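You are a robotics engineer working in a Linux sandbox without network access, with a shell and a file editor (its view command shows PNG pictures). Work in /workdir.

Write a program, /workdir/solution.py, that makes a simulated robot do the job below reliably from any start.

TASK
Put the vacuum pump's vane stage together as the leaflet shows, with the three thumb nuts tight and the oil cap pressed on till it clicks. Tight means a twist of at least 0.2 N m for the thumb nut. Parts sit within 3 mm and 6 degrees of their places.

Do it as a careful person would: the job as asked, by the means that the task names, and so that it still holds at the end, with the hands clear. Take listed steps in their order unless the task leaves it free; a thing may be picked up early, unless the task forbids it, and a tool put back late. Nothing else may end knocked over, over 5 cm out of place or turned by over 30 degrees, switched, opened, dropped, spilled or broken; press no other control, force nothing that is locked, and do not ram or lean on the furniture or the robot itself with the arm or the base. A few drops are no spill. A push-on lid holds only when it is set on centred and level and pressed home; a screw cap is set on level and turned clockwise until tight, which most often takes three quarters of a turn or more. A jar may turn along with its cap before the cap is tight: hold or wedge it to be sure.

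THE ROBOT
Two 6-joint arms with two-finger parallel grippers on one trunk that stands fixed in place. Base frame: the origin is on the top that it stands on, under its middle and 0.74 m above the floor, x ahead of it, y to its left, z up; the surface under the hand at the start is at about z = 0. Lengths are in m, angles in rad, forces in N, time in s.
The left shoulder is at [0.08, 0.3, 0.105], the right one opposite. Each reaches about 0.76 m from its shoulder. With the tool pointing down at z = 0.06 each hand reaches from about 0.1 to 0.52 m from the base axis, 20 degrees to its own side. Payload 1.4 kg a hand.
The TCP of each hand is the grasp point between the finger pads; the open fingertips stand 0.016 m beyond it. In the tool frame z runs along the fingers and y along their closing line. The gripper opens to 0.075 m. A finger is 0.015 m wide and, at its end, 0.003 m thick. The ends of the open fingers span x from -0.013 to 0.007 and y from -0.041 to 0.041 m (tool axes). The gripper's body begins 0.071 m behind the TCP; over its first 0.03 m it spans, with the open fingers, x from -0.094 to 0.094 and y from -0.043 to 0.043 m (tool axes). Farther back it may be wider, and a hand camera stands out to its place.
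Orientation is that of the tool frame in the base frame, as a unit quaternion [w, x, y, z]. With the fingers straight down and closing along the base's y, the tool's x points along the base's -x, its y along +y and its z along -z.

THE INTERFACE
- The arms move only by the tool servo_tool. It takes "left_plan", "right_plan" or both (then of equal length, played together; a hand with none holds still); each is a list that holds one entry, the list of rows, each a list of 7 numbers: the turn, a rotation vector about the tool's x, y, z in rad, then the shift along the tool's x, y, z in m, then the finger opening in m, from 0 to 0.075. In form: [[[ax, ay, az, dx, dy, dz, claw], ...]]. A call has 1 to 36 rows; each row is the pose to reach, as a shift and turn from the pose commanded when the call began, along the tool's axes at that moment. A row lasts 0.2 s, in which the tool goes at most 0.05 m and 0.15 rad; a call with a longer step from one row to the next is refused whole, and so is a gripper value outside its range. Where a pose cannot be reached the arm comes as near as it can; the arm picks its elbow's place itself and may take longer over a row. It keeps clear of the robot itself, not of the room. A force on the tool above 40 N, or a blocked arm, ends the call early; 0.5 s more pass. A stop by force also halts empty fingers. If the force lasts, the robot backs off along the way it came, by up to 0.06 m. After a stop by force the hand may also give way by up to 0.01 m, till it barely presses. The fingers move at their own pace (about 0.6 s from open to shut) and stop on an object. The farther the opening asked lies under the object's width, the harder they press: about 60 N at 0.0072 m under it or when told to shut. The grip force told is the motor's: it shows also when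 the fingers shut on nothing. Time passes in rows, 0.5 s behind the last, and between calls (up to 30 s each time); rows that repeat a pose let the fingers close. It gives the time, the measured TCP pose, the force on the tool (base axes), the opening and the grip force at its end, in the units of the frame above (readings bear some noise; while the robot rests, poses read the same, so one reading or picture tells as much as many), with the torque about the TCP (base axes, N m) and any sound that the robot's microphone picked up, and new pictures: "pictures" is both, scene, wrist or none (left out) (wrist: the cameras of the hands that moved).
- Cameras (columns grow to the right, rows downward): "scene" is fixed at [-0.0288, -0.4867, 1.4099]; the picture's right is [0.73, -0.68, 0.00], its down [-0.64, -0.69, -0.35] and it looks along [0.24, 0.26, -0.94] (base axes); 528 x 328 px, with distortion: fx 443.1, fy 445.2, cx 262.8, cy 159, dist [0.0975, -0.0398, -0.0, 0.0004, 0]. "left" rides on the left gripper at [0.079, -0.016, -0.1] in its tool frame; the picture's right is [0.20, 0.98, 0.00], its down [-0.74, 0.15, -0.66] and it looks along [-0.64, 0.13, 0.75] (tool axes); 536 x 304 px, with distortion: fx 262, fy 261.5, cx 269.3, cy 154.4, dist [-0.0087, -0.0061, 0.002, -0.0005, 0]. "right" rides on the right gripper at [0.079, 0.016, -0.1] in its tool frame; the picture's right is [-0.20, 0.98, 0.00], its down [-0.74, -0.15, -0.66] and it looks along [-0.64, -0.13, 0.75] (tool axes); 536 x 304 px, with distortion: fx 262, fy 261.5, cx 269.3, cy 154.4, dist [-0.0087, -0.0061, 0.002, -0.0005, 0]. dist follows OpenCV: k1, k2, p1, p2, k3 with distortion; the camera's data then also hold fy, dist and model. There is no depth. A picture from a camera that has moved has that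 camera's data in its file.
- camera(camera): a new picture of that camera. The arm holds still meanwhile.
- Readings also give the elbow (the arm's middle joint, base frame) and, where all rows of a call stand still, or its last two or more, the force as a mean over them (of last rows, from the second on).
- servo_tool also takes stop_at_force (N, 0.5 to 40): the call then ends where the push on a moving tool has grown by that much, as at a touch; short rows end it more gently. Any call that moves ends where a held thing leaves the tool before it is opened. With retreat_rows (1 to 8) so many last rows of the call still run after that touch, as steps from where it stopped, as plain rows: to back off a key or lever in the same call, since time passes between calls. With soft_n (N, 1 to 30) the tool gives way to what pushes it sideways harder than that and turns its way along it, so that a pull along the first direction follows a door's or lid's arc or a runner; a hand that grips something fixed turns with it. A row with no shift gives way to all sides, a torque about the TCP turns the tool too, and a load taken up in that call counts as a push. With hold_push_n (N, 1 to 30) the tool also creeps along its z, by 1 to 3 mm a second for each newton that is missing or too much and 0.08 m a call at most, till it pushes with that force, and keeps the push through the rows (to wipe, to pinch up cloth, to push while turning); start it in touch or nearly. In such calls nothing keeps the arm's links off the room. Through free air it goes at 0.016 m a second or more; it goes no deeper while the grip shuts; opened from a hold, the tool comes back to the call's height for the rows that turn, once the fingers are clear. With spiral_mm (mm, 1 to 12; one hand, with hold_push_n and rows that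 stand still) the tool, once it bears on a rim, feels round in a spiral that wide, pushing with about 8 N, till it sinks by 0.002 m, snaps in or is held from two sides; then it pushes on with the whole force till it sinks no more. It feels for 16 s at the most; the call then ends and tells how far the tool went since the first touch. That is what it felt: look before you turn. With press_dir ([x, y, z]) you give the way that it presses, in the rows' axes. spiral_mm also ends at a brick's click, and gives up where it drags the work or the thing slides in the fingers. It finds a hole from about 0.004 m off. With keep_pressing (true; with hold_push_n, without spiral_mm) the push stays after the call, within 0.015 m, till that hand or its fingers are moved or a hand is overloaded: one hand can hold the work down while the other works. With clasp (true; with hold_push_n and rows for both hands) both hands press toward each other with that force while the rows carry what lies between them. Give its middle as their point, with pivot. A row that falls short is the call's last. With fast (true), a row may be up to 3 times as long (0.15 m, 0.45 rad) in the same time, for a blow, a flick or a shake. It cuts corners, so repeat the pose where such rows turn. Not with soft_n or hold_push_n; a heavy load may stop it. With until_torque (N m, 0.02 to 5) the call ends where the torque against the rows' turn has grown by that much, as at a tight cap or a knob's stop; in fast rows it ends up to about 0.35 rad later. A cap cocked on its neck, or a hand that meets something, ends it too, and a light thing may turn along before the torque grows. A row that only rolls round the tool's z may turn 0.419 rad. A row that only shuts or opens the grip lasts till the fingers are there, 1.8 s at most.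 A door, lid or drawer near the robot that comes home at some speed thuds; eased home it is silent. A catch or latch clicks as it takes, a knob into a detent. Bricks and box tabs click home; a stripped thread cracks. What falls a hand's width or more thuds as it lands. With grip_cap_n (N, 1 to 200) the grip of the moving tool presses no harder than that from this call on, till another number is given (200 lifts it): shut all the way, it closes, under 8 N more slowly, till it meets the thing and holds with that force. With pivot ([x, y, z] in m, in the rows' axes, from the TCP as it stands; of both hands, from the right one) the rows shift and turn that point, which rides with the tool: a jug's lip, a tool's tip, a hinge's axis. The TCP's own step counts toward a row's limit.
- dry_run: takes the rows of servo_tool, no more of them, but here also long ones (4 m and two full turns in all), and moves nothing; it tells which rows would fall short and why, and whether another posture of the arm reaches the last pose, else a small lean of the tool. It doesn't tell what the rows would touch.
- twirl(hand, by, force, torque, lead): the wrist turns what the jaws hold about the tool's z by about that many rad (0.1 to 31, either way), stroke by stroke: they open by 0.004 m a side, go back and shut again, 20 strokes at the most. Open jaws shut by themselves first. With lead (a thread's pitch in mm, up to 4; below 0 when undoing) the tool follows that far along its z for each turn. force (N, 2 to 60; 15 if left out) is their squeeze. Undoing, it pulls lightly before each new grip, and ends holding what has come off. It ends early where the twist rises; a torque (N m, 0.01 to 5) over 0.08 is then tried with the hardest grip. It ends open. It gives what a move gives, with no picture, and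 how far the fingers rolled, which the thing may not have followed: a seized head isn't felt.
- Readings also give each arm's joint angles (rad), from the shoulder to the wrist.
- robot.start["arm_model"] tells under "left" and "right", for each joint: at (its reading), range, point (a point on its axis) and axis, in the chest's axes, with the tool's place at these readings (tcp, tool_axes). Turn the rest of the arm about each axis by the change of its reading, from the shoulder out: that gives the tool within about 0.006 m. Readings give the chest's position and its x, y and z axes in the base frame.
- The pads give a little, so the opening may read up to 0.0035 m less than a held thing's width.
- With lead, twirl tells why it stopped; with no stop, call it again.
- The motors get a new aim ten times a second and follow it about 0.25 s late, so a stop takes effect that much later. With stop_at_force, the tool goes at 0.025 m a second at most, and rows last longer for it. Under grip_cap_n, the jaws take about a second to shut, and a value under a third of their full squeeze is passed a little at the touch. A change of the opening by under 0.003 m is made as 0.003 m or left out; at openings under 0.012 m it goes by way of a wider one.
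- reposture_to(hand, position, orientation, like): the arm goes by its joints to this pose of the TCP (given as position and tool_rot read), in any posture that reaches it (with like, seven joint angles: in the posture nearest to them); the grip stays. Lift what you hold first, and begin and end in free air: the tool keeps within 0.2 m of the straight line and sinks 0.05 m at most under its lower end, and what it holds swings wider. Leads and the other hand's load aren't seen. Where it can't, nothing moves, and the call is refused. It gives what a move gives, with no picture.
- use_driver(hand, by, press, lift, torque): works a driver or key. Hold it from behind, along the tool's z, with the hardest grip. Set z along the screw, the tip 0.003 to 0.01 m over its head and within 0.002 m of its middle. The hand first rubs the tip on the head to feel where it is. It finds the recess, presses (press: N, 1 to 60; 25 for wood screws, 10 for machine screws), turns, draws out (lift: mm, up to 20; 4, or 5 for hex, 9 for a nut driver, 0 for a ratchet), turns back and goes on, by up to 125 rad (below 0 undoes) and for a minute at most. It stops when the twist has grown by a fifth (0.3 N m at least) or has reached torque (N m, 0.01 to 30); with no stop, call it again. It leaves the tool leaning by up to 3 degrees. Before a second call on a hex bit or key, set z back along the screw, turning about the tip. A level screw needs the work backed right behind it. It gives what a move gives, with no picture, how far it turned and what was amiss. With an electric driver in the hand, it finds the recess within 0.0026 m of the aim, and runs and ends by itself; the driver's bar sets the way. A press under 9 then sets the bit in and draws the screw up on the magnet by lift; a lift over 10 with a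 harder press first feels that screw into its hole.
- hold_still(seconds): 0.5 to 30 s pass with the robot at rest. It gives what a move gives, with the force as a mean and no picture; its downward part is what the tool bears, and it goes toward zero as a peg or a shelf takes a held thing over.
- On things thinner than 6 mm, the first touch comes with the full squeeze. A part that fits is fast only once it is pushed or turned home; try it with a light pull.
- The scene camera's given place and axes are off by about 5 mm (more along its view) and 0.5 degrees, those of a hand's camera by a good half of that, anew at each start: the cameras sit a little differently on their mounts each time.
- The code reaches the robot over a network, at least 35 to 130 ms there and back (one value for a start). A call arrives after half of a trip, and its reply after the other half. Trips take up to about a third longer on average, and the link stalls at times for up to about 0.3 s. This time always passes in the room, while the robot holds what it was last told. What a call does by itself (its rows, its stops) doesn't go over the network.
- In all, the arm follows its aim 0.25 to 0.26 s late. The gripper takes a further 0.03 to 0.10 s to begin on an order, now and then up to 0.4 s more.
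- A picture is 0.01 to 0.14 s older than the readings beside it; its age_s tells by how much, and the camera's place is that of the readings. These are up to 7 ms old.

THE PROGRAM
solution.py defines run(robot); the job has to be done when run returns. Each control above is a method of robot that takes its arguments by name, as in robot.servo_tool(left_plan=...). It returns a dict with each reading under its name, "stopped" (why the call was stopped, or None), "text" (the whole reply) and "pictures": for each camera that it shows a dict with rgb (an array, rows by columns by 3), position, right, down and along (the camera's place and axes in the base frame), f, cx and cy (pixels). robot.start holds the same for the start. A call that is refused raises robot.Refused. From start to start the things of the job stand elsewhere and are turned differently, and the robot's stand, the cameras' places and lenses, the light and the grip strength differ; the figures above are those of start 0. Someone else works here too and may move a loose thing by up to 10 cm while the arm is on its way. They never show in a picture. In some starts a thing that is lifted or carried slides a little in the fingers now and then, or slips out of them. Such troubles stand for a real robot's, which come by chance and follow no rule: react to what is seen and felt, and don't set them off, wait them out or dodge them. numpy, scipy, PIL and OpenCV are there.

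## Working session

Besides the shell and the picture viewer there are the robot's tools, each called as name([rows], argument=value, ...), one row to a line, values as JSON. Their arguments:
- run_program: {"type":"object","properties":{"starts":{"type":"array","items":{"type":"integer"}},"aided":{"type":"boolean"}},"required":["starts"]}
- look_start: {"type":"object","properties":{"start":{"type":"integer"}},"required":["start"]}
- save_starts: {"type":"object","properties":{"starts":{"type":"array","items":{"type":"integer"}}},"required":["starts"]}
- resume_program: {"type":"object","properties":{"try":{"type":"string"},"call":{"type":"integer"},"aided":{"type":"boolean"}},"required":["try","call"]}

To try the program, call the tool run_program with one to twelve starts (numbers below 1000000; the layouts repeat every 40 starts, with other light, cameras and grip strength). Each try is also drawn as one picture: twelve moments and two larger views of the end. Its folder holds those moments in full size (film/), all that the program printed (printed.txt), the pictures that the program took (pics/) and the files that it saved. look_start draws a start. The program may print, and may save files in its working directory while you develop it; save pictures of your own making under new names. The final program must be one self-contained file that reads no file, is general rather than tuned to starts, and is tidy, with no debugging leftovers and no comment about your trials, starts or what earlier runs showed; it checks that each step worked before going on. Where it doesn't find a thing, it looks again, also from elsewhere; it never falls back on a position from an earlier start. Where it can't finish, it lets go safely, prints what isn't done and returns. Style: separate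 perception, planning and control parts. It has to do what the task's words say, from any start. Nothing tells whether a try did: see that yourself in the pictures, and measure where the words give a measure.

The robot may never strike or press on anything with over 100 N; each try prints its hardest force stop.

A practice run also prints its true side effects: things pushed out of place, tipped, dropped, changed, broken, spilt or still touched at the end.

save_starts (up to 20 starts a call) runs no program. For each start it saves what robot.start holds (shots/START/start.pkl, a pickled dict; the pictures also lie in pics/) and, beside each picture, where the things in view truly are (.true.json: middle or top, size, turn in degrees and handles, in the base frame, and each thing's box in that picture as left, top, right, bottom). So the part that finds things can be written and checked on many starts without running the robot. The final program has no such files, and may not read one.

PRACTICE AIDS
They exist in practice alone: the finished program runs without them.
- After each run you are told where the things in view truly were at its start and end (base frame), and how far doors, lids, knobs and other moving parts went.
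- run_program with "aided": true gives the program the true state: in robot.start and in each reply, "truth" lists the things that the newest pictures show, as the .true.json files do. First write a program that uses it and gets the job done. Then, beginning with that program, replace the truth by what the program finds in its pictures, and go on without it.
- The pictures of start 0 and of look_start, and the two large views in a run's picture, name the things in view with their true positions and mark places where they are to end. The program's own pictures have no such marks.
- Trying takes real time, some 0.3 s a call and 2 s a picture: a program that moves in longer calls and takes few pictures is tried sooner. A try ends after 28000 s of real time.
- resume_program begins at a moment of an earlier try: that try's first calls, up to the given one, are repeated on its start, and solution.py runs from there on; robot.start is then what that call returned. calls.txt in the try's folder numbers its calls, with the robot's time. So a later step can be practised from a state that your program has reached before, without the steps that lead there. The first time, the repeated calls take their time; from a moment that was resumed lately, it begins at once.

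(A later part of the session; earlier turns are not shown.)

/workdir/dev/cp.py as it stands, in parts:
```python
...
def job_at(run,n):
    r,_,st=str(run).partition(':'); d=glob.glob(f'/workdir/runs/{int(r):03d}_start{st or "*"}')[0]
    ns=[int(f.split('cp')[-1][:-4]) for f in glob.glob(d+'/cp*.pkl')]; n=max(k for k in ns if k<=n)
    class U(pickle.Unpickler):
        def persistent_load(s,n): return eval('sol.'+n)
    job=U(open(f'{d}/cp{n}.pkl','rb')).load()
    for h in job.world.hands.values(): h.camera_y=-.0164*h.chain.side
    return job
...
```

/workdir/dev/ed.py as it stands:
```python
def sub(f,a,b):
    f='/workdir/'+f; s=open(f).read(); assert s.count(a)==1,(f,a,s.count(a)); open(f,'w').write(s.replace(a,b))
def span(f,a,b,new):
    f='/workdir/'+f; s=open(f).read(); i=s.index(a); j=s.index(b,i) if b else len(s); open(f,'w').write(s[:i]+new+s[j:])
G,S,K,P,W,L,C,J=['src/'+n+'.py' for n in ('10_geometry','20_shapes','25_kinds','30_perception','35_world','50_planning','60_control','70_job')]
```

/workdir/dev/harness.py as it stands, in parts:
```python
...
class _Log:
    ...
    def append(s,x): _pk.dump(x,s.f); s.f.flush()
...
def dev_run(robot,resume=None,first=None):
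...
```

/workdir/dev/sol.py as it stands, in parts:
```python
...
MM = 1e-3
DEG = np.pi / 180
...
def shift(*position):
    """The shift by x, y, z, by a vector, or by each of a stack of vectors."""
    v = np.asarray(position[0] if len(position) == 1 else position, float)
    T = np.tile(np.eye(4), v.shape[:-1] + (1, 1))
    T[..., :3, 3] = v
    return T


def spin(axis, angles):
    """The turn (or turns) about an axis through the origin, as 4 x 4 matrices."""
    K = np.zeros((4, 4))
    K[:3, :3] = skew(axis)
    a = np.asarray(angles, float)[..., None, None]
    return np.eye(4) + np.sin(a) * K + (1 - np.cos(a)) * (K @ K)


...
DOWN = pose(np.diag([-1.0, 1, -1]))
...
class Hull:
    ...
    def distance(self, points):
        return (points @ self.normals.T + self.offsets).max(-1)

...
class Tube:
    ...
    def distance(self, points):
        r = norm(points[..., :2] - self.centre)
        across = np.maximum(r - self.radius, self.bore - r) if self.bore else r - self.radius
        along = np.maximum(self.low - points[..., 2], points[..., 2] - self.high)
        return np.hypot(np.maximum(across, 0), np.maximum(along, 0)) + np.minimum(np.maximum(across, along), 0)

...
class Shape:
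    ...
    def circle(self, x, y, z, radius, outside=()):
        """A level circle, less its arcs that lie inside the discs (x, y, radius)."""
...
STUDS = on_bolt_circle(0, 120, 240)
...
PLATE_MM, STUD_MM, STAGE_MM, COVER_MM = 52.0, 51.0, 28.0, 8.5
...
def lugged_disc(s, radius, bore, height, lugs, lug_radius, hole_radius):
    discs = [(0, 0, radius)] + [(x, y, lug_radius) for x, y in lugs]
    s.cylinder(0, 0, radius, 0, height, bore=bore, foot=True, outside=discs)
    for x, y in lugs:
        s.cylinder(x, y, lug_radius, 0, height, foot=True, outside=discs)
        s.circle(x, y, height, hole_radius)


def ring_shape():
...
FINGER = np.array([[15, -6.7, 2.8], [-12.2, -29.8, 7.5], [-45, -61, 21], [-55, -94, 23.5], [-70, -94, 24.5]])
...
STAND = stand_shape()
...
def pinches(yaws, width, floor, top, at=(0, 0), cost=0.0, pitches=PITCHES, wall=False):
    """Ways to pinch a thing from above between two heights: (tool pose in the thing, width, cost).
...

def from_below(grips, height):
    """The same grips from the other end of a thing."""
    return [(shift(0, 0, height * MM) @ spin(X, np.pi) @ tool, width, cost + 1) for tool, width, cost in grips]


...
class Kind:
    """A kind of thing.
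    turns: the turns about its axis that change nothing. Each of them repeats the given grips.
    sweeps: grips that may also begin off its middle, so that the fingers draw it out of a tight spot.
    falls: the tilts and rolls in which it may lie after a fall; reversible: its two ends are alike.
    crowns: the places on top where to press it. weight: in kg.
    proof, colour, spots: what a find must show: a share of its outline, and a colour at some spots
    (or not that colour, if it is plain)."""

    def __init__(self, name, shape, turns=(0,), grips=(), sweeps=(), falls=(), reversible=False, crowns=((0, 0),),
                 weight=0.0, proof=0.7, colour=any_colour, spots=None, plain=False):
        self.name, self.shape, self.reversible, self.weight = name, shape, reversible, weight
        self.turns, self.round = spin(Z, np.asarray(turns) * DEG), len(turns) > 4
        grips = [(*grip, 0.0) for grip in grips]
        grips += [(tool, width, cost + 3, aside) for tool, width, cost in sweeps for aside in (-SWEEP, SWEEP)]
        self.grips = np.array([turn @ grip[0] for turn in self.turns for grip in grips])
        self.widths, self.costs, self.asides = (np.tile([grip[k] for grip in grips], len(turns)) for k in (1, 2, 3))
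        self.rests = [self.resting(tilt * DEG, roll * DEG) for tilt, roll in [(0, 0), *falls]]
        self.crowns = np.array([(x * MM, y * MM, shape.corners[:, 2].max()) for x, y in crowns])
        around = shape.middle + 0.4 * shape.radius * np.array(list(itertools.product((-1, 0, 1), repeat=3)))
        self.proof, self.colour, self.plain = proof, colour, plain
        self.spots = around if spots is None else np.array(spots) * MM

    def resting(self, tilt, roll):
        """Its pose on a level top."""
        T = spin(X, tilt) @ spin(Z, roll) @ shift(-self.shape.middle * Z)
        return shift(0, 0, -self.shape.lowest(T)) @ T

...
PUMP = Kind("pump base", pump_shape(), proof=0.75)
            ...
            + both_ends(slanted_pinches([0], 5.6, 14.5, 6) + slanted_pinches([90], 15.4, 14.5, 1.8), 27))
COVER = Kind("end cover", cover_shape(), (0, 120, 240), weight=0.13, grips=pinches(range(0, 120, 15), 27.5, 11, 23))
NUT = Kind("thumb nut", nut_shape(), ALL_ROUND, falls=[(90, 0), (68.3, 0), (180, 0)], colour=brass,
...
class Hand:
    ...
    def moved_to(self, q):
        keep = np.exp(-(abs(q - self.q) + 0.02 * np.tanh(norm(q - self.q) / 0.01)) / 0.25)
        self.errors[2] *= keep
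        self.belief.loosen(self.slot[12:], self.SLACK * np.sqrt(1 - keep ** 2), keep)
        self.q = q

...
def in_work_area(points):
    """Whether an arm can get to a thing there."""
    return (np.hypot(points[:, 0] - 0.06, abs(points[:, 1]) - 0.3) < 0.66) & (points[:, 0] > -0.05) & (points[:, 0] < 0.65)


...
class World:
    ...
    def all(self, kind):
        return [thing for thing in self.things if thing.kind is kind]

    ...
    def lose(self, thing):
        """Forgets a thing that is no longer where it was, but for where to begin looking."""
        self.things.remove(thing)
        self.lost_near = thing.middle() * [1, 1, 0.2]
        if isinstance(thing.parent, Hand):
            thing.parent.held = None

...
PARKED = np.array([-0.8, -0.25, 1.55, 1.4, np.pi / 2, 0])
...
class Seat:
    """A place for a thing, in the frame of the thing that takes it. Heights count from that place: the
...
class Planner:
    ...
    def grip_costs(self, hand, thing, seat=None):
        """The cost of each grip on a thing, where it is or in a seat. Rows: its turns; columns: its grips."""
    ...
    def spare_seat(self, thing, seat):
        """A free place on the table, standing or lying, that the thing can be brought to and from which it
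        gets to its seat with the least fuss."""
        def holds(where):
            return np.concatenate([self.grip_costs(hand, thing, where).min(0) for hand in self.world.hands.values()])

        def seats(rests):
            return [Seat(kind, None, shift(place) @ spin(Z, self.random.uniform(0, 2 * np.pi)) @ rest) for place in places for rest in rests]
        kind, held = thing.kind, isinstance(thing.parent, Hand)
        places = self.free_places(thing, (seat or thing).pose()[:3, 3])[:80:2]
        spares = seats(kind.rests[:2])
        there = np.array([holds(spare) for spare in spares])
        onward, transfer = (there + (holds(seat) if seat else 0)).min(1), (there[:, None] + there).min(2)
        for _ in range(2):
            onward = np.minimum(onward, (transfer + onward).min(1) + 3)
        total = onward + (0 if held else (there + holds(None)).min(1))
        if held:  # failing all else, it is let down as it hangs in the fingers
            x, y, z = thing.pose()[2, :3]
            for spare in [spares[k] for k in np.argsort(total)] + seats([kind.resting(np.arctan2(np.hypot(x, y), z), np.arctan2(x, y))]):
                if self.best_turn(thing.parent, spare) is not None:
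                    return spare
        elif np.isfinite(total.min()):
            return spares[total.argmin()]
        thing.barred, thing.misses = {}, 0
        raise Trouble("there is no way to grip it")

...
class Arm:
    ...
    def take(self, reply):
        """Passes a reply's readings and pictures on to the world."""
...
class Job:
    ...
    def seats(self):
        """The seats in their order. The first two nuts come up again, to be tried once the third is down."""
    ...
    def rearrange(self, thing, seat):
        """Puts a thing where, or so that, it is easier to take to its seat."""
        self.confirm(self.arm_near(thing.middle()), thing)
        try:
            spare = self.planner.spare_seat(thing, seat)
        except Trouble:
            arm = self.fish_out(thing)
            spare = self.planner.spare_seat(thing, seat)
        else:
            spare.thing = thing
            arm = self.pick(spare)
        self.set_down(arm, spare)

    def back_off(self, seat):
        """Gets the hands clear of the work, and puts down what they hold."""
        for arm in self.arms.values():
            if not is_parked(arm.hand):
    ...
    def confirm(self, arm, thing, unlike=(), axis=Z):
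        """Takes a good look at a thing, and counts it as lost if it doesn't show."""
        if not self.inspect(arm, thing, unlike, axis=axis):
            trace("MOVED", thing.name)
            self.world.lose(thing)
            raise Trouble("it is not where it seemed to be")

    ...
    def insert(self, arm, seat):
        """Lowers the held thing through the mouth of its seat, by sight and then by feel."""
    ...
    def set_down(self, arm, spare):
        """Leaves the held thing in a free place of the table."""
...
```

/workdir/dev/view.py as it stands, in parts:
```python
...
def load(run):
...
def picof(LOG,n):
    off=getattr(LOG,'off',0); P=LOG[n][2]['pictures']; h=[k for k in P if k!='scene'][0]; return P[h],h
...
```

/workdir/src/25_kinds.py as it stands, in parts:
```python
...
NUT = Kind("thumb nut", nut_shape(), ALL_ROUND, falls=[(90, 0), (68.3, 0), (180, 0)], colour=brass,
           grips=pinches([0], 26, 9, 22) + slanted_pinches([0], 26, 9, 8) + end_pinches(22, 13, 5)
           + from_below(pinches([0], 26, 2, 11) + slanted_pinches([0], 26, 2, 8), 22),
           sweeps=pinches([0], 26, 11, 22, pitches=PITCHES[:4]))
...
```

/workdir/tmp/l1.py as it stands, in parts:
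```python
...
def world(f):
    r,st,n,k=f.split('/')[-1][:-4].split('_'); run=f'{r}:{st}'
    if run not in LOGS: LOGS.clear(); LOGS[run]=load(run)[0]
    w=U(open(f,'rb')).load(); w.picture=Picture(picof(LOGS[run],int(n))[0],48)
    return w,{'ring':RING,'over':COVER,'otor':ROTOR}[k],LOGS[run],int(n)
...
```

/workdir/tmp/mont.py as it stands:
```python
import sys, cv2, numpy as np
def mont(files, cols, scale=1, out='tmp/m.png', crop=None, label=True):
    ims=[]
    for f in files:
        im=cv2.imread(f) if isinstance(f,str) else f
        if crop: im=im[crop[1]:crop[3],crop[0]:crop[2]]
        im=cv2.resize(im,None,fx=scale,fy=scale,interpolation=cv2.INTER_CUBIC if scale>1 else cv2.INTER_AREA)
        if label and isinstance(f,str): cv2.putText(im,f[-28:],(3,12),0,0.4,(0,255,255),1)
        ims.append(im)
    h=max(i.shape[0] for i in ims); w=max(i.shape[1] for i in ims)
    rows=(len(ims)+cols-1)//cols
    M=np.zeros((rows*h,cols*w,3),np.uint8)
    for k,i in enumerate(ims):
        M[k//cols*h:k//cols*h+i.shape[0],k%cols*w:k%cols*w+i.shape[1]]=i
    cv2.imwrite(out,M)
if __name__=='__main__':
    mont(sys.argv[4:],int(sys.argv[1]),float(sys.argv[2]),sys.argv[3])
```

```bash
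cd /workdir && dev/rep 43; dev/tr 43:89 | grep -e grip -e TROUBLE -e stopped -e found -e "in hand" -e DONE -e phantom -e regain -e lugs -e presented | sed -E 's/M \[[^]]*\]//; s/  */ /g' | cut -c1-150 | awk '/DONE rotor/{p=1} p' | head -70
```

```text
== start78 calls 518 done 15 spirals 3 tamps 0 | 0.44 0.43 0.44 0.51 0.46 
== start79 calls 599 done 15 spirals 4 tamps 0 | 0.40 0.44 0.46 0.43 0.55 0.56 
[120] gap 0.0 F [-1.5, -1.6, -0.6] stopped in row 9 (right hand): the held thing left the tool; the commanded pose is now the measured one {'heard': '
[120] TROUBLE it slipped out of the fingers
== start80 calls 634 done 15 spirals 4 tamps 1 | 0.43 0.46 0.55 0.66 0.43 
== start81 calls 509 done 15 spirals 5 tamps 0 | 0.43 0.49 0.50 0.46 0.43 
== start82 calls 730 done 15 spirals 2 tamps 0 | 0.47 0.48 0.52 0.57 0.47 
== start83 calls 611 done 15 spirals 5 tamps 0 | 0.53 0.43 0.44 0.47 0.50 
[78] MOVED rotor
[78] TROUBLE it is not where it seemed to be
[580] MOVED oil cap
[580] TROUBLE it is not where it seemed to be
== start84 calls 572 done 15 spirals 6 tamps 0 | 0.43 0.46 0.45 0.45 0.42 
== start85 calls 603 done 15 spirals 4 tamps 0 | 0.45 0.56 0.47 0.48 0.43 
[430] TROUBLE it is not in its place
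[445] gap 0.0421 F [1.0, 1.6, 0.5] {'right hand out of reach, approached as far as the arm can': "row 4 (row 4: the arm would meet the robot's body; s
[447] gap 0.0421 F [-0.7, 1.1, 1.2] {'right hand out of reach, approached as far as the arm can': "row 1 (row 1: the arm would meet the robot's body; 
[449] gap 0.0421 F [-0.7, -0.2, 1.0] {'right hand out of reach, approached as far as the arm can': "row 2 (row 2: the arm would meet the robot's body;
[451] gap 0.0421 F [-0.1, -0.4, 1.2] {'right hand out of reach, approached as far as the arm can': "row 2 (row 2: the arm would meet the robot's body;
[451] TROUBLE the fingers do not get to it
== start86 calls 698 done 15 spirals 8 tamps 0 | 0.44 0.44 0.45 0.58 0.46 
== start87 calls 202 done 4 spirals 2 tamps 0 | 
[91] MOVED stator ring
[91] TROUBLE it is not where it seemed to be
== start88 calls 501 done 15 spirals 4 tamps 0 | 0.50 0.45 0.51 0.51 0.42 
== start89 calls 331 done 9 spirals 2 tamps 0 | 
[79] gap 0.0 F [-0.6, 0.4, 0.1] stopped in row 9 (left hand): the held thing left the tool; the commanded pose is now the measured one {'heard': 'thud
[79] TROUBLE it slipped out of the fingers
[99] gap 0.0 F [0.0, -0.2, 0.1] stopped in row 7 (left hand): the held thing left the tool; the commanded pose is now the measured one {'stopped in ro
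[99] TROUBLE it slipped out of the fingers
[132] gap 0.0 F [0.0, 0.9, -0.7] stopped in row 7 (left hand): the held thing left the tool; the commanded pose is now the measured one {'stopped in r
[132] TROUBLE it slipped out of the fingers
[222] gap 0.0 F [0.2, -0.8, -0.2] stopped in row 8 (left hand): the held thing left the tool; the commanded pose is now the measured one {'stopped in 
[222] TROUBLE it slipped out of the fingers
[72] DONE rotor
[73] grip stator ring left yaw 33 pitch 30 30 11 aside 0.0 open 27 room 9 0.03
[74] at grip [-0.68 -0.05 0.12 2.19 2.18 1.15]
[74] at grip [-0.68 -0.05 0.12 17.23 2.5 27.1 ]
[76] at grip [-0.18 0.21 0.22 0.9 -0.07 -0.78]
[78] in hand [-0.62 1.74 -0.29 0.56 0.37 -0.16]
[79] servo_tool left rows 26 t 205.5 gap 0.0 F [-0.6, 0.4, 0.1] stopped in row 9 (left hand): the held thing left the tool; the commanded pose is now 
[79] TROUBLE it slipped out of the fingers
[83] found stator ring 0.71 1152 [432. 44. 14.] [ 0. -0. 1.] 128
[85] lugs [ 0. -71. -74. -91. -62. -51.] 0.82
[87] grip stator ring left yaw 38 pitch 30 30 11 aside 0.0 open 27 room 9 0.03
[90] lugs [ 0. -74. -68. -73. -92. -60.] 1.0
[92] grip stator ring left yaw 38 pitch 20 20 11 aside 0.0 open 27 room 16 0.03
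[93] at grip [ 0.75 -0.79 0.03 -3.37 -2.07 -2.46]
[93] at grip [ 0.75 -0.79 0.03 6.51 -2.45 25.86]
[95] at grip [ 0.26 0.08 -0.22 0.56 -2.12 -1.16]
[96] at grip [-0.29 -0.48 -0.12 -0.65 0.28 -0.28]
[98] in hand [-1.47 -1.01 -4.21 0.17 0.18 1.32]
[99] servo_tool left rows 26 t 250.5 gap 0.0 F [0.0, -0.2, 0.1] stopped in row 7 (left hand): the held thing left the tool; the commanded pose is now 
[99] TROUBLE it slipped out of the fingers
[103] found stator ring 0.71 1146 [447.6 33.6 15. ] [ 0.01 -0. 1. ] 159
[105] lugs [ 0. -89. -111. -84. -76. -57.] 0.73
[107] lugs [ 0. -82. -86. -78. -57. -75.] 0.99
[109] grip stator ring left yaw -21 pitch 10 10 11 aside 0.0 open 27 room 18 0.03
[110] at grip [-0.02 0.08 -0.52 0.89 0.05 1.32]
[110] at grip [-0.02 0.08 -0.52 6.17 0.05 30.85]
[112] at grip [ 0.07 -0.86 0.16 -2.91 0.06 -6.16]
[113] at grip [ 0.06 -0.83 -0.18 -2.57 -0.18 -2.02]
[114] at grip [-0. -0.46 -0.16 -0.89 0.02 -0.73]
[116] in hand [ 0.61 -0.64 3.82 -0.51 -0.2 -1.09]
[117] presented [0.3 0.1 0.3] [ 0.1 1.4 15.7]
[126] grip stator ring left yaw 67 pitch 20 20 11 aside 0.0 open 27 room 1000 0.03
[127] at grip [-0.34 0.21 -0.55 1.02 0.49 1.06]
[127] at grip [-0.34 0.21 -0.55 11.4 0.52 29.2 ]
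[129] at grip [-0.09 -0.17 -0.01 0.05 0.37 1.67]
[130] at grip [ 0.49 -0.16 0.47 0.29 -0.72 0.09]
[132] servo_tool left rows 7 t 322.2 gap 0.0 F [0.0, 0.9, -0.7] stopped in row 7 (left hand): the held thing left the tool; the commanded pose is now 
[132] TROUBLE it slipped out of the fingers
[136] found stator ring 0.71 1237 [265.7 440.6 13.9] [ 0. -0. 1.] 136
[138] lugs [ 0. -77. -77. -98. -108. -89.] 0.9
[140] grip stator ring left yaw 75 pitch 20 20 11 aside 0.0 open 27 room 1000 0.03
[141] at grip [-0.11 -0.04 -0.86 0.57 1.02 0.05]
[141] at grip [-0.11 -0.04 -0.86 10.82 0.91 28.24]
[143] at grip [-0. -0.2 0.27 -1. 0.37 0.89]
[145] in hand [-1.47 -0.53 -3.74 -0.67 0.08 0.28]
[146] presented [ 0.7 0.7 -0.3] [-6.7 1.4 61.9]
[152] DONE stator ring
[155] grip vane right yaw 2 pitch 10 10 6 aside 0.0 open 22 room 9 0.03
[156] at grip [-0.31 0.54 -0.07 -1.38 -2.53 1.88]
[156] at grip [-0.31 0.54 -0.07 4. -2.61 31.39]
[158] at grip [ 0.04 -0.17 -0.08 -1.8 0.31 -0.3 ]
[159] at grip [-0.05 0.07 0.21 -0.59 0.04 -0.42]
[161] in hand [ 0.15 1.69 0.72 -1.09 -0.01 -0.43]
[162] presented [ 0.2 -0.1 0.4] [-1.5 1.2 43.3]
[168] DONE vane
[169] grip vane right yaw 1 pitch 0 0 6 aside 0.0 open 22 room 8 0.03
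[170] at grip [ 0.26 0.01 -0.03 0.44 -1.54 0.61]
[170] at grip [ 0.26 0.01 -0.03 0.31 -1.86 30.61]
[172] at grip [-0. 0.04 -0.04 0.15 1.17 0.87]
[174] in hand [ 0.05 -0.6 0.67 0.24 -0. 0.91]
[175] presented [0.2 0. 1.1] [-0.9 1.6 41.1]
[183] DONE vane
[184] grip vane right yaw 2 pitch 0 0 6 aside 0.0 open 22 room 8 0.03
[185] at grip [-0.09 -0.21 -0.45 1.45 0. 2.94]
[185] at grip [-0.09 -0.21 -0.45 1.16 -0.09 32.94]
[187] at grip [-0.17 -0.14 0.43 -0.63 0.32 -0.26]
[189] in hand [ 0.03 0.91 -0.16 -1.72 -0.04 -0.33]
[190] presented [ 0.4 -0. -0.1] [-1.9 -1.1 44.4]
[197] DONE vane
[198] grip vane right yaw 91 pitch 20 20 15 aside 0.0 open 31 room 9 0.03
```

View /workdir/runs/043_start89/film.png

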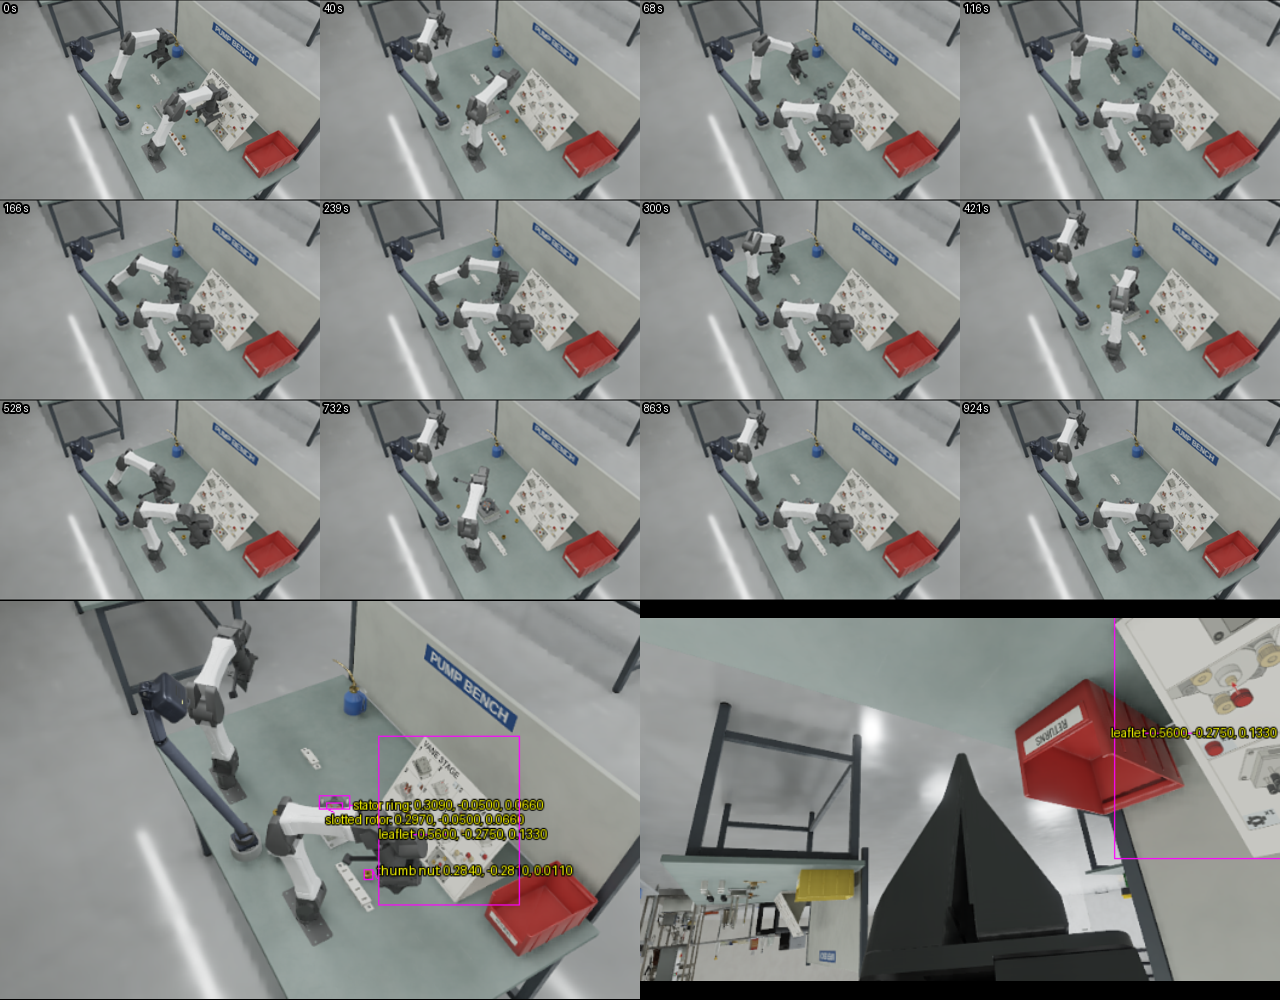

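```bash
cd /workdir && dev/tr 43:89 213 335 | grep -v "at grip" | sed -E 's/M \[[^]]*\]//; s/  */ /g' | cut -c1-170 | head -30; sed -n 1,40p dev/view.py | head -30; ls runs/043_start89/pics | sed -n '150,175p' | tr '\n' ' '; cat runs/043_start89/film/* 2>/dev/null | head -0; ls runs/043_start89
```

```text
[215] dry every row is in reach
[215] grip end cover left yaw -130 pitch 20 20 28 aside 0.0 open 43 room 31 0.03
[220] gap 26.9 27.5
[221] in hand [-0.16 -0.58 0.19 -0.88 0.1 -0.17]
[222] servo_tool left rows 11 t 508.1 gap 0.0 F [0.2, -0.8, -0.2] stopped in row 8 (left hand): the held thing left the tool; the commanded pose is now the measured one {
[222] TROUBLE it slipped out of the fingers
[328] Traceback (most recent call last):
 File "solution.py", line 2468, in dev_run
 job.complete(seat); job.log.append(seat); say('DONE',seat.kind.name); checkpoint(job)
 ~~~~~~~~~~~~^^^^^^
 File "solution.py", line 1938, in complete
 self.persist(seat.kind.name, step, seat)
 ~~~~~~~~~~~~^^^^^^^^^^^^^^^^^^^^^^^^^^^^
 File "solution.py", line 1948, in persist
 return step()
 File "solution.py", line 1935, in step
 self.fill(seat)
 ~~~~~~~~~^^^^^^
 File "solution.py", line 1962, in fill
 self.search(PARTS)
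 ~~~~~~~~~~~^^^^^^^
 File "solution.py", line 2082, in search
 raise Impasse("found no " + ", no ".join(kind.name for kind in kinds))
<run_path>.Impasse: found no end cover

[331] camera right rows 0 t None gap None F None M None {'taken': ''}
import sys,pickle; sys.path.insert(0,'/workdir/dev'); sys.path.insert(0,'/workdir/tmp')
from sol import *
import sol
from mont import mont
KIND={v.name:v for v in vars(sol).values() if isinstance(v,Kind)}
def load(run):
    import glob
    r,_,st=str(run).partition(':')
    import os
    d=glob.glob(f'/workdir/runs/{int(r):03d}_start{st or "*"}')[0]
    if os.path.exists(d+'/log.pkl'): return pickle.load(open(d+'/log.pkl','rb'))
    def items(f):
        f=open(f,'rb'); out=[]
        while True:
            try: out.append(pickle.load(f))
            except Exception: return out
    LOG=items(d+'/calls.pkl'); LOG[0][1]['n0']=int(open(d+'/n0').read()) if os.path.exists(d+'/n0') else 0
    return LOG,items(d+'/events.pkl')
def picof(LOG,n):
    off=getattr(LOG,'off',0); P=LOG[n][2]['pictures']; h=[k for k in P if k!='scene'][0]; return P[h],h
def blockers(e):
    return [((KIND[n].shape if n else finger_shape(e['gap'],-.0164 if e['hand']=='left' else .0164)),P) for n,P in e['blockers']]
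def show(LOG,EV,n,s=1.5,w=800,h=456,at=None,marks=True,n0=0,gamma=.8):
    p,hand=picof(LOG,n-n0); pic=Picture(p,48); c=np.array([268,152.])
    E=[e for e in EV if e['ev']=='sight' and e['n']==n]
    if at is not None:
        c=pic.project(apply(inverse(Hand(Belief(),hand).camera.local),np.array([[0,0,at]])))[0]
    M=np.array([[-s,0,w/2+c[0]*s],[0,-s,h/2+c[1]*s]],float)
    im=cv2.warpAffine((255*(p['rgb'][:,:,::-1]/255.)**gamma).astype(np.uint8),M,(w,h),flags=cv2.INTER_LANCZOS4)
    for e in E if marks else []:
161_left.png 163_left.json 163_left.png 167_left.json 167_left.png 170_left.json 170_left.png 173_left.json 173_left.png 175_left.json 175_left.png 177_left.json 177_left.png 178_left.json 178_left.png 181_left.json 181_left.png 182_left.json 182_left.png 183_left.json 183_left.png 185_left.json 185_left.png 189_right.json 189_right.png 192_right.json calls.pkl
calls.txt
cp152.pkl
cp168.pkl
cp18.pkl
cp183.pkl
cp197.pkl
cp212.pkl
cp40.pkl
cp59.pkl
cp72.pkl
events.pkl
film
film.png
pics
printed.txt
solution.py
trace.txt
```

```bash
cd /workdir && python - <<'EOF'
import sys; sys.path.insert(0,'/workdir/dev')
from view import *
LOG,EV=load('43:89')
ns=[n for n in range(221,260) if (LOG[n][2].get('pictures') or {})]
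print(ns)
ims=[cv2.rotate(picof(LOG,n)[0]['rgb'][:,:,::-1],cv2.ROTATE_180) for n in ns[:6]]
cv2.imwrite('tmp/a.png',np.vstack([np.hstack(ims[i:i+2]) for i in (0,2,4)]))
for n in range(222,332):
    for t in LOG[n][2].get('truth',[]) or []:
        if 'cover' in t['name']: print(n,t['centre'],t['tilt'],t['yaw']); break
    else: continue
    break
EOF
```

```text
[221, 222, 226, 228, 230, 232, 234, 236, 238, 240, 244, 246, 248, 250, 251, 252, 253, 255, 257, 259]
222 [0.086, -0.084, 0.012] 145 -142.0
```

View /workdir/tmp/a.png

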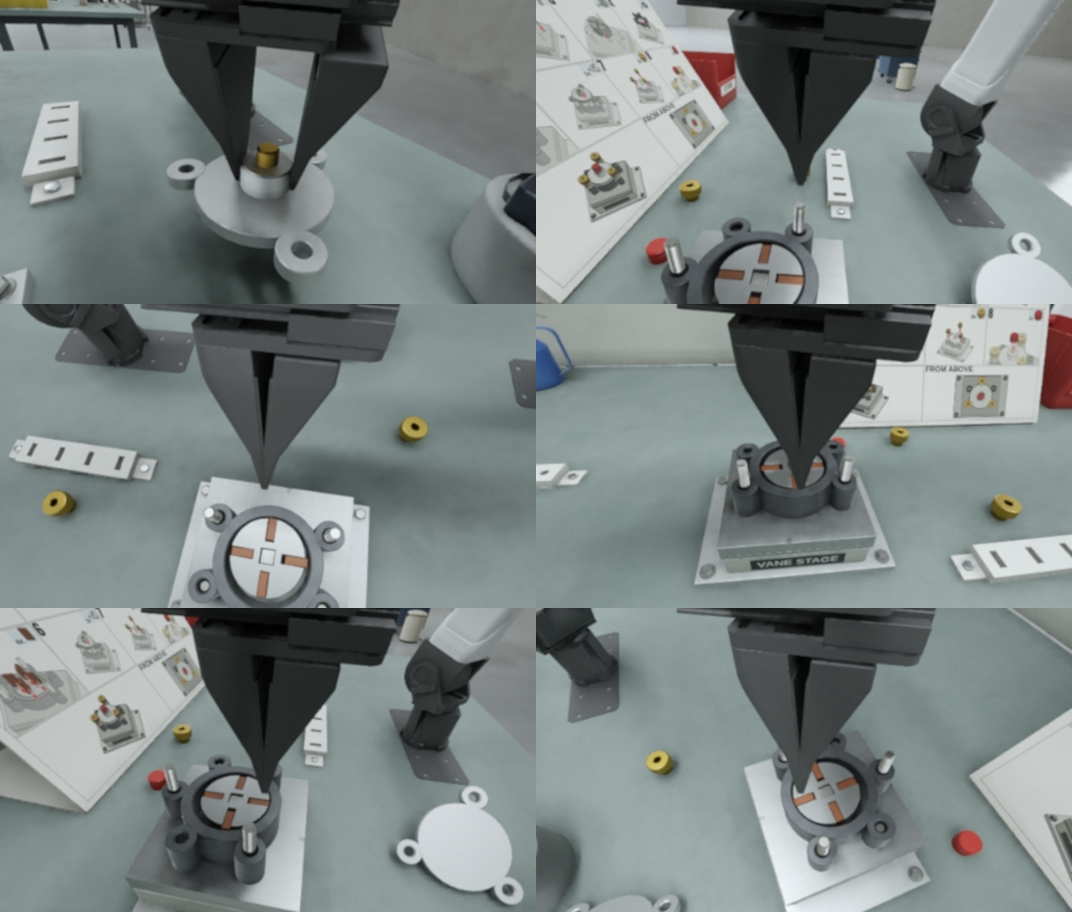

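```bash
cd /workdir && cat dev/res.py dev/replay.py dev/cp.py; cat build.py; sed -n 1,200p dev/harness.py | cut -c1-220
```

```text
def _first(job):
    for t in job.world.things: t.misses=0
    t,=[t for t in job.world.all(NUT) if not t.fitted]
    job.world.lose(t); job.world.lost_near=np.array([.06,.02,.002]); NCALL[0]=459; open('n0','w').write('459')
    for a in job.arms.values():
        a.command=None; a.take(a.robot.start); a.opening=a.hand.gap
def run(robot): dev_run(robot,'/workdir/runs/036_start58/cp418.pkl',_first)
from cp import *
class End(Exception): pass
class Replay:
    class Refused(Exception): pass
    def __init__(s,LOG,n,last): s.LOG,s.n,s.last,s.start=LOG,n,last,None
    def __getattr__(s,name):
        def call(**k):
            s.n+=1
            while s.LOG[s.n][0]=='camera': s.n+=1
            if s.n>s.last: raise End
            assert s.LOG[s.n][0]==name,(s.n,name,s.LOG[s.n][0])
            if isinstance(s.LOG[s.n][2],str): raise s.Refused(s.LOG[s.n][2])
            return s.LOG[s.n][2]
        return call
def replay(run,n,last,hook=None):
    LOG,EV=load(run); r,_,st=run.partition(':'); d=glob.glob(f'/workdir/runs/{int(r):03d}_start{st}')[0]
    n=max(k for k in [int(f.split('cp')[-1][:-4]) for f in glob.glob(d+'/cp*.pkl')] if k<=n)
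    job=job_at(run,n); robot=Replay(LOG,n,last)
    for a in job.arms.values(): a.robot=robot
    if hook: hook(job,robot)
    try:
        for k,seat in enumerate(job.seats()):
            if k<len(job.log): seat.__dict__.update(job.log[k].__dict__); continue
            job.complete(seat)
    except (End,Impasse): pass
    return job
import sys,glob,pickle; sys.path.insert(0,'/workdir/dev')
from view import *
def job_at(run,n):
    r,_,st=str(run).partition(':'); d=glob.glob(f'/workdir/runs/{int(r):03d}_start{st or "*"}')[0]
    ns=[int(f.split('cp')[-1][:-4]) for f in glob.glob(d+'/cp*.pkl')]; n=max(k for k in ns if k<=n)
    class U(pickle.Unpickler):
        def persistent_load(s,n): return eval('sol.'+n)
    job=U(open(f'{d}/cp{n}.pkl','rb')).load()
    for h in job.world.hands.values(): h.camera_y=-.0164*h.chain.side
    return job
np.set_printoptions(precision=2,suppress=True,linewidth=200)
import glob,sys,re
files=sorted(glob.glob('/workdir/src/*.py'))
def join(files): return '\n\n'.join(open(f).read().rstrip()+'\n' for f in files)
code=join(files)
open('/workdir/dev/sol.py','w').write(code)
clean=re.sub(r'(?m)^ *trace\(.*\n','',join([f for f in files if '01_trace' not in f]))
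assert not re.search(r'(?<!np\.)\btrace\(',clean); compile(clean,'clean','exec')
open('/workdir/dev/clean.py','w').write(clean)
if len(sys.argv)>1:
    if sys.argv[1]=='clean': open('/workdir/solution.py','w').write(clean)
    else: open('/workdir/solution.py','w').write(code+'\n\n'+''.join(open('/workdir/dev/'+f+'.py').read()+'\n' for f in ['harness']+sys.argv[1:] if f!='dev'))
import pickle as _pk, time as _time, traceback as _tb
np.set_printoptions(precision=2,suppress=True,linewidth=200)
class _Log:
    def __init__(s,name): s.f=open(name,'wb')
    def append(s,x): _pk.dump(x,s.f); s.f.flush()
LOG=_Log('calls.pkl'); EV=_Log('events.pkl'); _out=open('trace.txt','w'); NCALL=[0]
def say(*a):
    print(f'[{NCALL[0]}]',*a,file=_out,flush=True)
def trace(what,*a):
    if what=='sight':
        hand,thing,fit,T,cov=a
        if fit is not None:
            d=untwist(inverse(T)@fit.T)
            say(f'     see {thing.name[:9]:9s} sup {fit.support:.2f} len {fit.length:4.0f} chi {fit.surprise(T,cov):5.1f}',np.r_[d[:3]/DEG,d[3:]/MM].round(1))
            EV.append(dict(ev='sight',n=NCALL[0],hand=hand.name,name=thing.name,prior=T,fit=fit.T,info=fit.information,support=fit.support,length=fit.length,q=hand.q,gap=hand.gap,load=hand.held.kind.weight if hand.held e
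                held=thing.parent is hand,idx=thing.slot[0],blockers=[(getattr(next((k for k in KINDS_() if k.shape is s),None),'name',None),P) for s,P in W[0].blockers(hand,thing)]))
    elif what=='follow':
        arm,start,marks,aims,learn=a
        EV.append(dict(ev='follow',n=NCALL[0],hand=arm.name,start=start,marks=marks,aims=aims,end=arm.hand.q,load=arm.hand.held.kind.weight if arm.hand.held else 0,learn=learn))
    elif what=='offset':
        e=a[0].offset(a[1]); say(a[2],(e[:3]/DEG).round(1),(e[3:]/MM).round(1))
    else: say(what,*a)
def KINDS_(): return [v for v in globals().values() if isinstance(v,Kind)]
W=[None]
class Logged:
    def __init__(s,robot): s.robot=robot; s.start=robot.start; s.Refused=robot.Refused; LOG.append(('start',{'n0':0},robot.start))
    def __getattr__(s,name):
        def call(**k):
            t=_time.time()
            try: r=getattr(s.robot,name)(**k)
            except s.robot.Refused as e:
                LOG.append((name,k,str(e))); NCALL[0]+=1; say('REFUSED',name,e); raise
            LOG.append((name,k,r)); NCALL[0]+=1
            if name=='dry_run': say('  dry',r['text'][:130]); NCALL[0]-=0; return r
            h=k.get('hand') or ('left' if 'left_plan' in k else 'right')
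            known=('stopped','text','time_s','pictures','truth','chest position','chest axes')
            extra={a:b for a,b in r.items() if a not in known and not a.startswith(('left_','right_')) and 'joints allow' not in a}
            say(f"  {name} {h} rows {len(k.get(h+'_plan',[[]])[0])} t {r.get('time_s')} gap {r.get(h+'_finger_gap')} F {r.get(h+'_ft_force')} M {r.get(h+'_ft_torque')}",r.get('stopped') or '',extra or '')
            return r
        return call
def dump(): pass
def checkpoint(job):
    arms=list(job.arms.values()); keep=[(a.robot,a.reply) for a in arms]
    for a in arms: a.robot=None; a.reply=None
    pic=job.world.picture; job.world.picture=None
    class P(_pk.Pickler):
        def persistent_id(s,o):
            for n,v in globals().items():
                if isinstance(v,Kind) and (o is v or o is v.shape): return n+('' if o is v else '.shape')
                if isinstance(v,type) and o is v: return n
    P(open(f'cp{NCALL[0]}.pkl','wb')).dump(job)
    for a,(x,y) in zip(arms,keep): a.robot=x; a.reply=y
    job.world.picture=pic; say('CHECKPOINT')
def restore(path,robot):
    class U(_pk.Unpickler):
        def persistent_load(s,n): return eval(n)
    job=U(open(path,'rb')).load(); W[0]=job.world
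    for a in job.arms.values(): a.robot=robot; a.reply=robot.start
    NCALL[0]=int(path.split('cp')[-1].split('.')[0]); open('n0','w').write(str(NCALL[0])); return job
def tru(arm,name=None):
    return [(t['name'][-5:],[round(c*1e3) for c in t['centre']],t['yaw'],t['tilt']) for t in arm.reply.get('truth',[]) if (t['name'].endswith(name) if name else abs(t['centre'][0]-.3)<.06 and t['centre'][2]>.05)]

def dev_run(robot,resume=None,first=None):
    robot=Logged(robot)
    job=restore(resume,robot) if resume else Job(robot); W[0]=job.world
    try:
        if resume:
            job.world.lost_near=getattr(job.world,'lost_near',None)
            for h in job.world.hands.values(): h.held_gap=getattr(h,'held_gap',0)
            if not hasattr(job,'to_do'): job.to_do={k:n-sum(t.fitted for t in job.world.all(k)) for k,n in PARTS.items()}
        else: job.survey(); checkpoint(job)
        if first: first(job)
        skip={k:PARTS[k]-n for k,n in job.to_do.items()}
        for seat in job.seats():
            if skip[seat.kind]: skip[seat.kind]-=1; continue
            job.complete(seat); say('DONE',seat.kind.name);  checkpoint(job); dump()
    except Exception: say(_tb.format_exc()); print(_tb.format_exc()[-150:])
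    try:
        job.finish()
        if 'truth' in robot.start: robot.camera(camera='scene')
    except Exception: say(_tb.format_exc()); print(_tb.format_exc()[-150:])
    dump()
```

```bash
cd /workdir && cat dev/full.py && cat > tmp/e5.py <<'EOF'
import sys; sys.path.insert(0,'/workdir/dev')
from ed import *
sub(S,"        s.circle(x, y, height, hole_radius)\n","        s.circle(x, y, height, hole_radius)\n        s.circle(x, y, 0, hole_radius)\n")
sub(K,'''def from_below(grips, height):''','''def lug_pinches():
    """Pinches across a lug of the cover, from beyond its rim or from its flat side, which can turn it over."""
    return [(shift(np.array([*STUDS[0], COVER_MM / 2]) * MM) @ spin(Y, slant * DEG) @ spin(Z, yaw) @ DOWN
             @ shift(0, 0, (5 - FINGER[0, 0]) * MM), 21.6 * MM, 3.0) for slant in (90, 100, 110, 120) for yaw in (0, np.pi)]


def from_below(grips, height):''')
sub(K,"""    falls: the tilts and rolls in which it may lie after a fall; reversible: its two ends are alike.
""","""    falls: the tilts and rolls in which it may lie after a fall; reversible: its two ends are alike.
    topples: the tilts and rolls from which it tips back upright when it is let go.
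""")
sub(K,"""sweeps=(), falls=(), reversible=False, crowns=((0, 0),),
                 weight=0.0,""","""sweeps=(), falls=(), topples=(), reversible=False,
                 crowns=((0, 0),), weight=0.0,""")
sub(K,"""        self.rests = [self.resting(tilt * DEG, roll * DEG) for tilt, roll in [(0, 0), *falls]]
""","""        self.rests = [self.resting(tilt * DEG, roll * DEG) for tilt, roll in [(0, 0), *falls]]
        self.topples = [self.resting(tilt * DEG, roll * DEG) for tilt, roll in topples]
""")
sub(K,"""(0, 120, 240), weight=0.13, grips=pinches(range(0, 120, 15), 27.5, 11, 23))""","""(0, 120, 240), falls=[(145, 90)], topples=[(66, 90)], weight=0.13,
             grips=pinches(range(0, 120, 15), 27.5, 11, 23) + lug_pinches())""")
sub(L,"""        spares = seats(kind.rests[:2])
        there = np.array([holds(spare) for spare in spares])
        onward, transfer = (there + (holds(seat) if seat else 0)).min(1), (there[:, None] + there).min(2)
""","""        steady = seats(kind.rests[:2])
        spares = steady + seats(kind.topples)
        there = np.array([holds(spare) for spare in spares])
        onward, transfer = (there + (holds(seat) if seat else 0)).min(1), (there[:, None] + there).min(2)
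        onward[len(steady):] = 20
""")
sub(J,"""        self.set_down(arm, spare)

    def back_off""","""        self.set_down(arm, spare)
        if not thing.seen:
            self.confirm(arm, thing)

    def back_off""")
sub(W,"< 0.66) & (points[:, 0] > -0.05) & (points[:, 0] < 0.65)","< 0.71) & (points[:, 0] > -0.05) & (points[:, 0] < 0.7)")
EOF
python tmp/e5.py && python build.py && cat > tmp/c1.py <<'EOF'
import sys,time; sys.path.insert(0,'/workdir/dev')
from cp import *
job=job_at('43:89',212); w=job.world; pl=job.planner
cover,=w.all(COVER); pump,=w.all(PUMP)
seat=Seat(COVER,pump,shift(0,0,.028),mouth=23)
for h in w.hands.values(): h.moved_to(PARKED.copy())
rng=np.random.default_rng(1); res=[]
while len(res)<24:
    p=np.r_[rng.uniform(.08,.55),rng.uniform(-.45,.4),0]
    if min(w.distance(p[None]+.003*Z,but=cover)[0],STAND.distance(p[None]+.003*Z)[0])<.06: continue
    yaw=rng.uniform(0,2*np.pi)
    cover.local=shift(p)@spin(Z,yaw)@COVER.rests[1]; t0=time.time()
    hold=[pl.grip_costs(h,cover).min() for h in w.hands.values()]
    try: s=pl.spare_seat(cover,seat); r=f'tilt {np.arccos(s.local[2,2])/DEG:.0f} at {s.local[:2,3].round(2)}'
    except Trouble: r='none'
    res.append(r); print(p[:2],round(yaw/DEG),np.array(hold),r,round(time.time()-t0,1))
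EOF
python tmp/c1.py
```

```text
def dev_run(robot,resume=None,first=None,stop=None):
    robot=Logged(robot)
    job=restore(resume,robot) if resume else Job(robot); W[0]=job.world
    try:
        if not resume: job.log=[]; job.persist('table',job.survey); checkpoint(job)
        if first: first(job)
        for k,seat in enumerate(job.seats()):
            if k<len(job.log): seat.__dict__.update(job.log[k].__dict__); continue
            if stop and stop(job,seat): break
            job.complete(seat); job.log.append(seat); say('DONE',seat.kind.name);  checkpoint(job)
    except Exception: say(_tb.format_exc()); print(_tb.format_exc()[-150:])
    try:
        job.finish()
        if 'truth' in robot.start: robot.camera(camera='scene')
    except Exception: say(_tb.format_exc()); print(_tb.format_exc()[-150:])
run=dev_run
[0.15 0.36] 112 [2.73  inf] tilt 66 at [0.25 0.21] 1.7
[0.28 0.25] 147 [2.32  inf] tilt 66 at [0.29 0.48] 1.8
[ 0.34 -0.43] 271 [ inf 1.88] tilt 66 at [ 0.32 -0.46] 1.7
[0.2  0.19] 101 [2.63  inf] tilt 66 at [0.37 0.44] 1.6
[0.53 0.17] 195 [1.88  inf] tilt 66 at [0.21 0.45] 1.5
[0.45 0.07] 330 [ inf 2.69] tilt 145 at [ 0.3  -0.49] 1.5
[ 0.1 -0. ] 165 [7.2 inf] tilt 66 at [0.25 0.47] 1.6
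[0.48 0.05] 94 [inf inf] none 1.5
[0.15 0.25] 246 [inf inf] none 1.4
[0.48 0.3 ] 170 [inf inf] none 1.5
[ 0.21 -0.44] 232 [inf inf] none 1.5
[0.51 0.25] 319 [1.88  inf] tilt 66 at [0.34 0.5 ] 1.6
[ 0.27 -0.45] 94 [inf inf] none 1.6
[0.28 0.29] 228 [3.38  inf] tilt 66 at [0.4  0.44] 1.5
[0.2 0.2] 251 [inf inf] none 1.5
[ 0.14 -0.13] 152 [1.88  inf] tilt 66 at [0.26 0.42] 1.6
[0.54 0.21] 285 [1.88  inf] tilt 66 at [0.24 0.17] 1.6
[0.44 0.06] 330 [ inf 1.93] tilt 145 at [ 0.33 -0.47] 1.6
[ 0.12 -0.03] 77 [ inf 2.55] tilt 145 at [ 0.32 -0.48] 1.6
[ 0.14 -0.02] 283 [5.83  inf] tilt 145 at [0.45 0.46] 1.6
[0.22 0.2 ] 189 [3.04  inf] tilt 66 at [0.22 0.49] 1.6
[0.15 0.37] 145 [2.69  inf] tilt 66 at [0.29 0.45] 1.5
[0.22 0.27] 45 [2.77  inf] tilt 66 at [0.22 0.49] 1.4
[0.54 0.08] 250 [1.88  inf] tilt 66 at [0.22 0.38] 1.6
```

```bash
cd /workdir && sed -i 's/for slant in (90, 100, 110, 120) for yaw in (0, np.pi)\]/for slant in range(90, 151, 10) for yaw in (0, np.pi)]/' src/25_kinds.py && python build.py && python tmp/c1.py | cut -c1-70 | grep -c none; python tmp/c1.py | grep none; cat > dev/res.py <<'EOF'
def _first(job):
    t,=job.world.all(COVER)
    job.world.lose(t); job.world.lost_near=np.array([.27,-.05,.02]); NCALL[0]=222; open('n0','w').write('222')
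    for a in job.arms.values():
        a.command=None; a.take(a.robot.start); a.opening=a.hand.gap
def run(robot): dev_run(robot,'/workdir/runs/043_start89/cp212.pkl',_first,stop=lambda job,seat: seat.kind is NUT)
EOF
python build.py full res; sed -n '221,225p' runs/043_start89/calls.txt | cut -c1-160
```

```text
2
[0.48 0.05] 94 [inf inf] none 1.5
[0.15 0.25] 246 [inf inf] none 1.5
221 505.1 s servo_tool
222 508.1 s servo_tool
223 508.9 s reposture_to
224 510.9 s servo_tool
225 513.1 s servo_tool
```

resume_program(try="runs/043_start89", call=222, aided=true)

```text
start 89: the program ran to its end; ended at 667 s after 62 calls; force stops 0; side effects: none; picture: runs/044_start89/film.png
truly, at the start (base frame, m): dowel pin middle [0.38, 0.282, 0.021], turned -90.0 degrees; dowel pin middle [0.38, 0.238, 0.021], turned -90.0 degrees; slotted rotor middle [0.573, 0.072, 0.014], turned -8.0 degrees; stator ring middle [0.462, 0.038, 0.014], turned 61.0 degrees; end cover middle [0.121, -0.105, 0.016], turned -12.0 degrees; thumb nut middle [0.148, 0.077, 0.011], turned -178.0 degrees; thumb nut middle [0.284, -0.281, 0.011], turned 161.0 degrees; thumb nut middle [0.425, -0.217, 0.011], turned -27.0 degrees; oil cap middle [0.416, -0.123, 0.008], turned 152.0 degrees; leaflet middle [0.56, -0.275, 0.133], turned -91.0 degrees; oil can middle [0.66, 0.45, 0.093], turned -75.0 degrees; parts bin middle [0.62, -0.63, 0.063], turned -92.0 degrees
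truly, at the end (base frame, m): dowel pin middle [0.323, -0.009, 0.057], turned 61.0 degrees; stator ring middle [0.309, -0.05, 0.066], turned -90.0 degrees; end cover middle [0.296, -0.042, 0.096], turned 30.0 degrees; thumb nut middle [0.284, -0.281, 0.011], turned 161.0 degrees; oil cap middle [0.416, -0.123, 0.008], turned 152.0 degrees; leaflet middle [0.56, -0.275, 0.133], turned -91.0 degrees
end cover: it slipped out of the fingers
end cover: it is not where it seemed to be
Not done: 3 x thumb nut, 1 x oil cap.
```

```bash
cd /workdir && dev/tr 44:89 | grep -v "at grip" | sed -E 's/M \[[^]]*\]//; s/  */ /g' | cut -c1-170 | head -50
```

```text
[224] found end cover 0.74 630 [ 92.2 -95.5 21.9] [-0.12 -0.57 -0.81] 81
[231] dry every row is in reach
[231] grip end cover right yaw 77 pitch 5 -40 22 aside 0.0 open 38 room 1000 0.03
[235] gap 20.7 21.6
[236] in hand [-0.23 -0.4 -1.07 -1.71 0.04 0.96]
[237] servo_tool right rows 33 t 553.1 gap 0.0 F [-1.0, -0.5, -1.1] stopped in row 15 (right hand): the held thing left the tool; the commanded pose is now the measured o
[237] TROUBLE it slipped out of the fingers
[241] found end cover 0.64 624 [ 243.7 -212.5 28.5] [-0.44 0.45 -0.78] -20
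[249] dry every row is in reach
[249] grip end cover left yaw -58 pitch 40 -80 22 aside 0.0 open 38 room 11 0.03
[254] gap 21.1 21.6
[255] in hand [-0.69 -0.57 0.1 -1.76 -0.02 -0.22]
[256] presented [0. 0. 0.2] [-0.3 -0.6 17.1]
[258] at 4 [ 0.4 -0.3 -0.2] [0.8 1.2 4.6]
[259] at 4 [-0.2 0.1 0.1] [-0.5 -0.5 5.4]
[260] at -2 [ 0.1 -0.2 -0.4] [ 0.2 -0. -2.1]
[263] MOVED end cover
[263] TROUBLE it is not where it seemed to be
[267] found end cover 0.73 808 [300.8 446.2 12.7] [ 0.01 -0.01 1. ] -114
[270] dry every row is in reach
[270] grip end cover left yaw -69 pitch 20 20 28 aside 0.0 open 43 room 1000 0.03
[274] gap 26.9 27.5
[275] in hand [ 0.02 0.12 -0.59 -0.05 0.04 -0.18]
[276] presented [ 0.1 -0.5 -0.5] [ 0.9 -1.5 35.9]
[278] at 27 [0.2 0. 0.2] [-0.5 0. 26.3]
[279] at 16 [-0.3 0.1 -0.2] [ 0.3 -0.1 16.5]
[280] at 0 [-0. 0.1 0.4] [0.2 0.5 0.1]
[282] left True [-0.3 0.1 0.2] [ 0.4 0.5 -0.1]
[282] DONE end cover
[282] CHECKPOINT
[284] camera right rows 0 t None gap None F None M None {'taken': ''}
```

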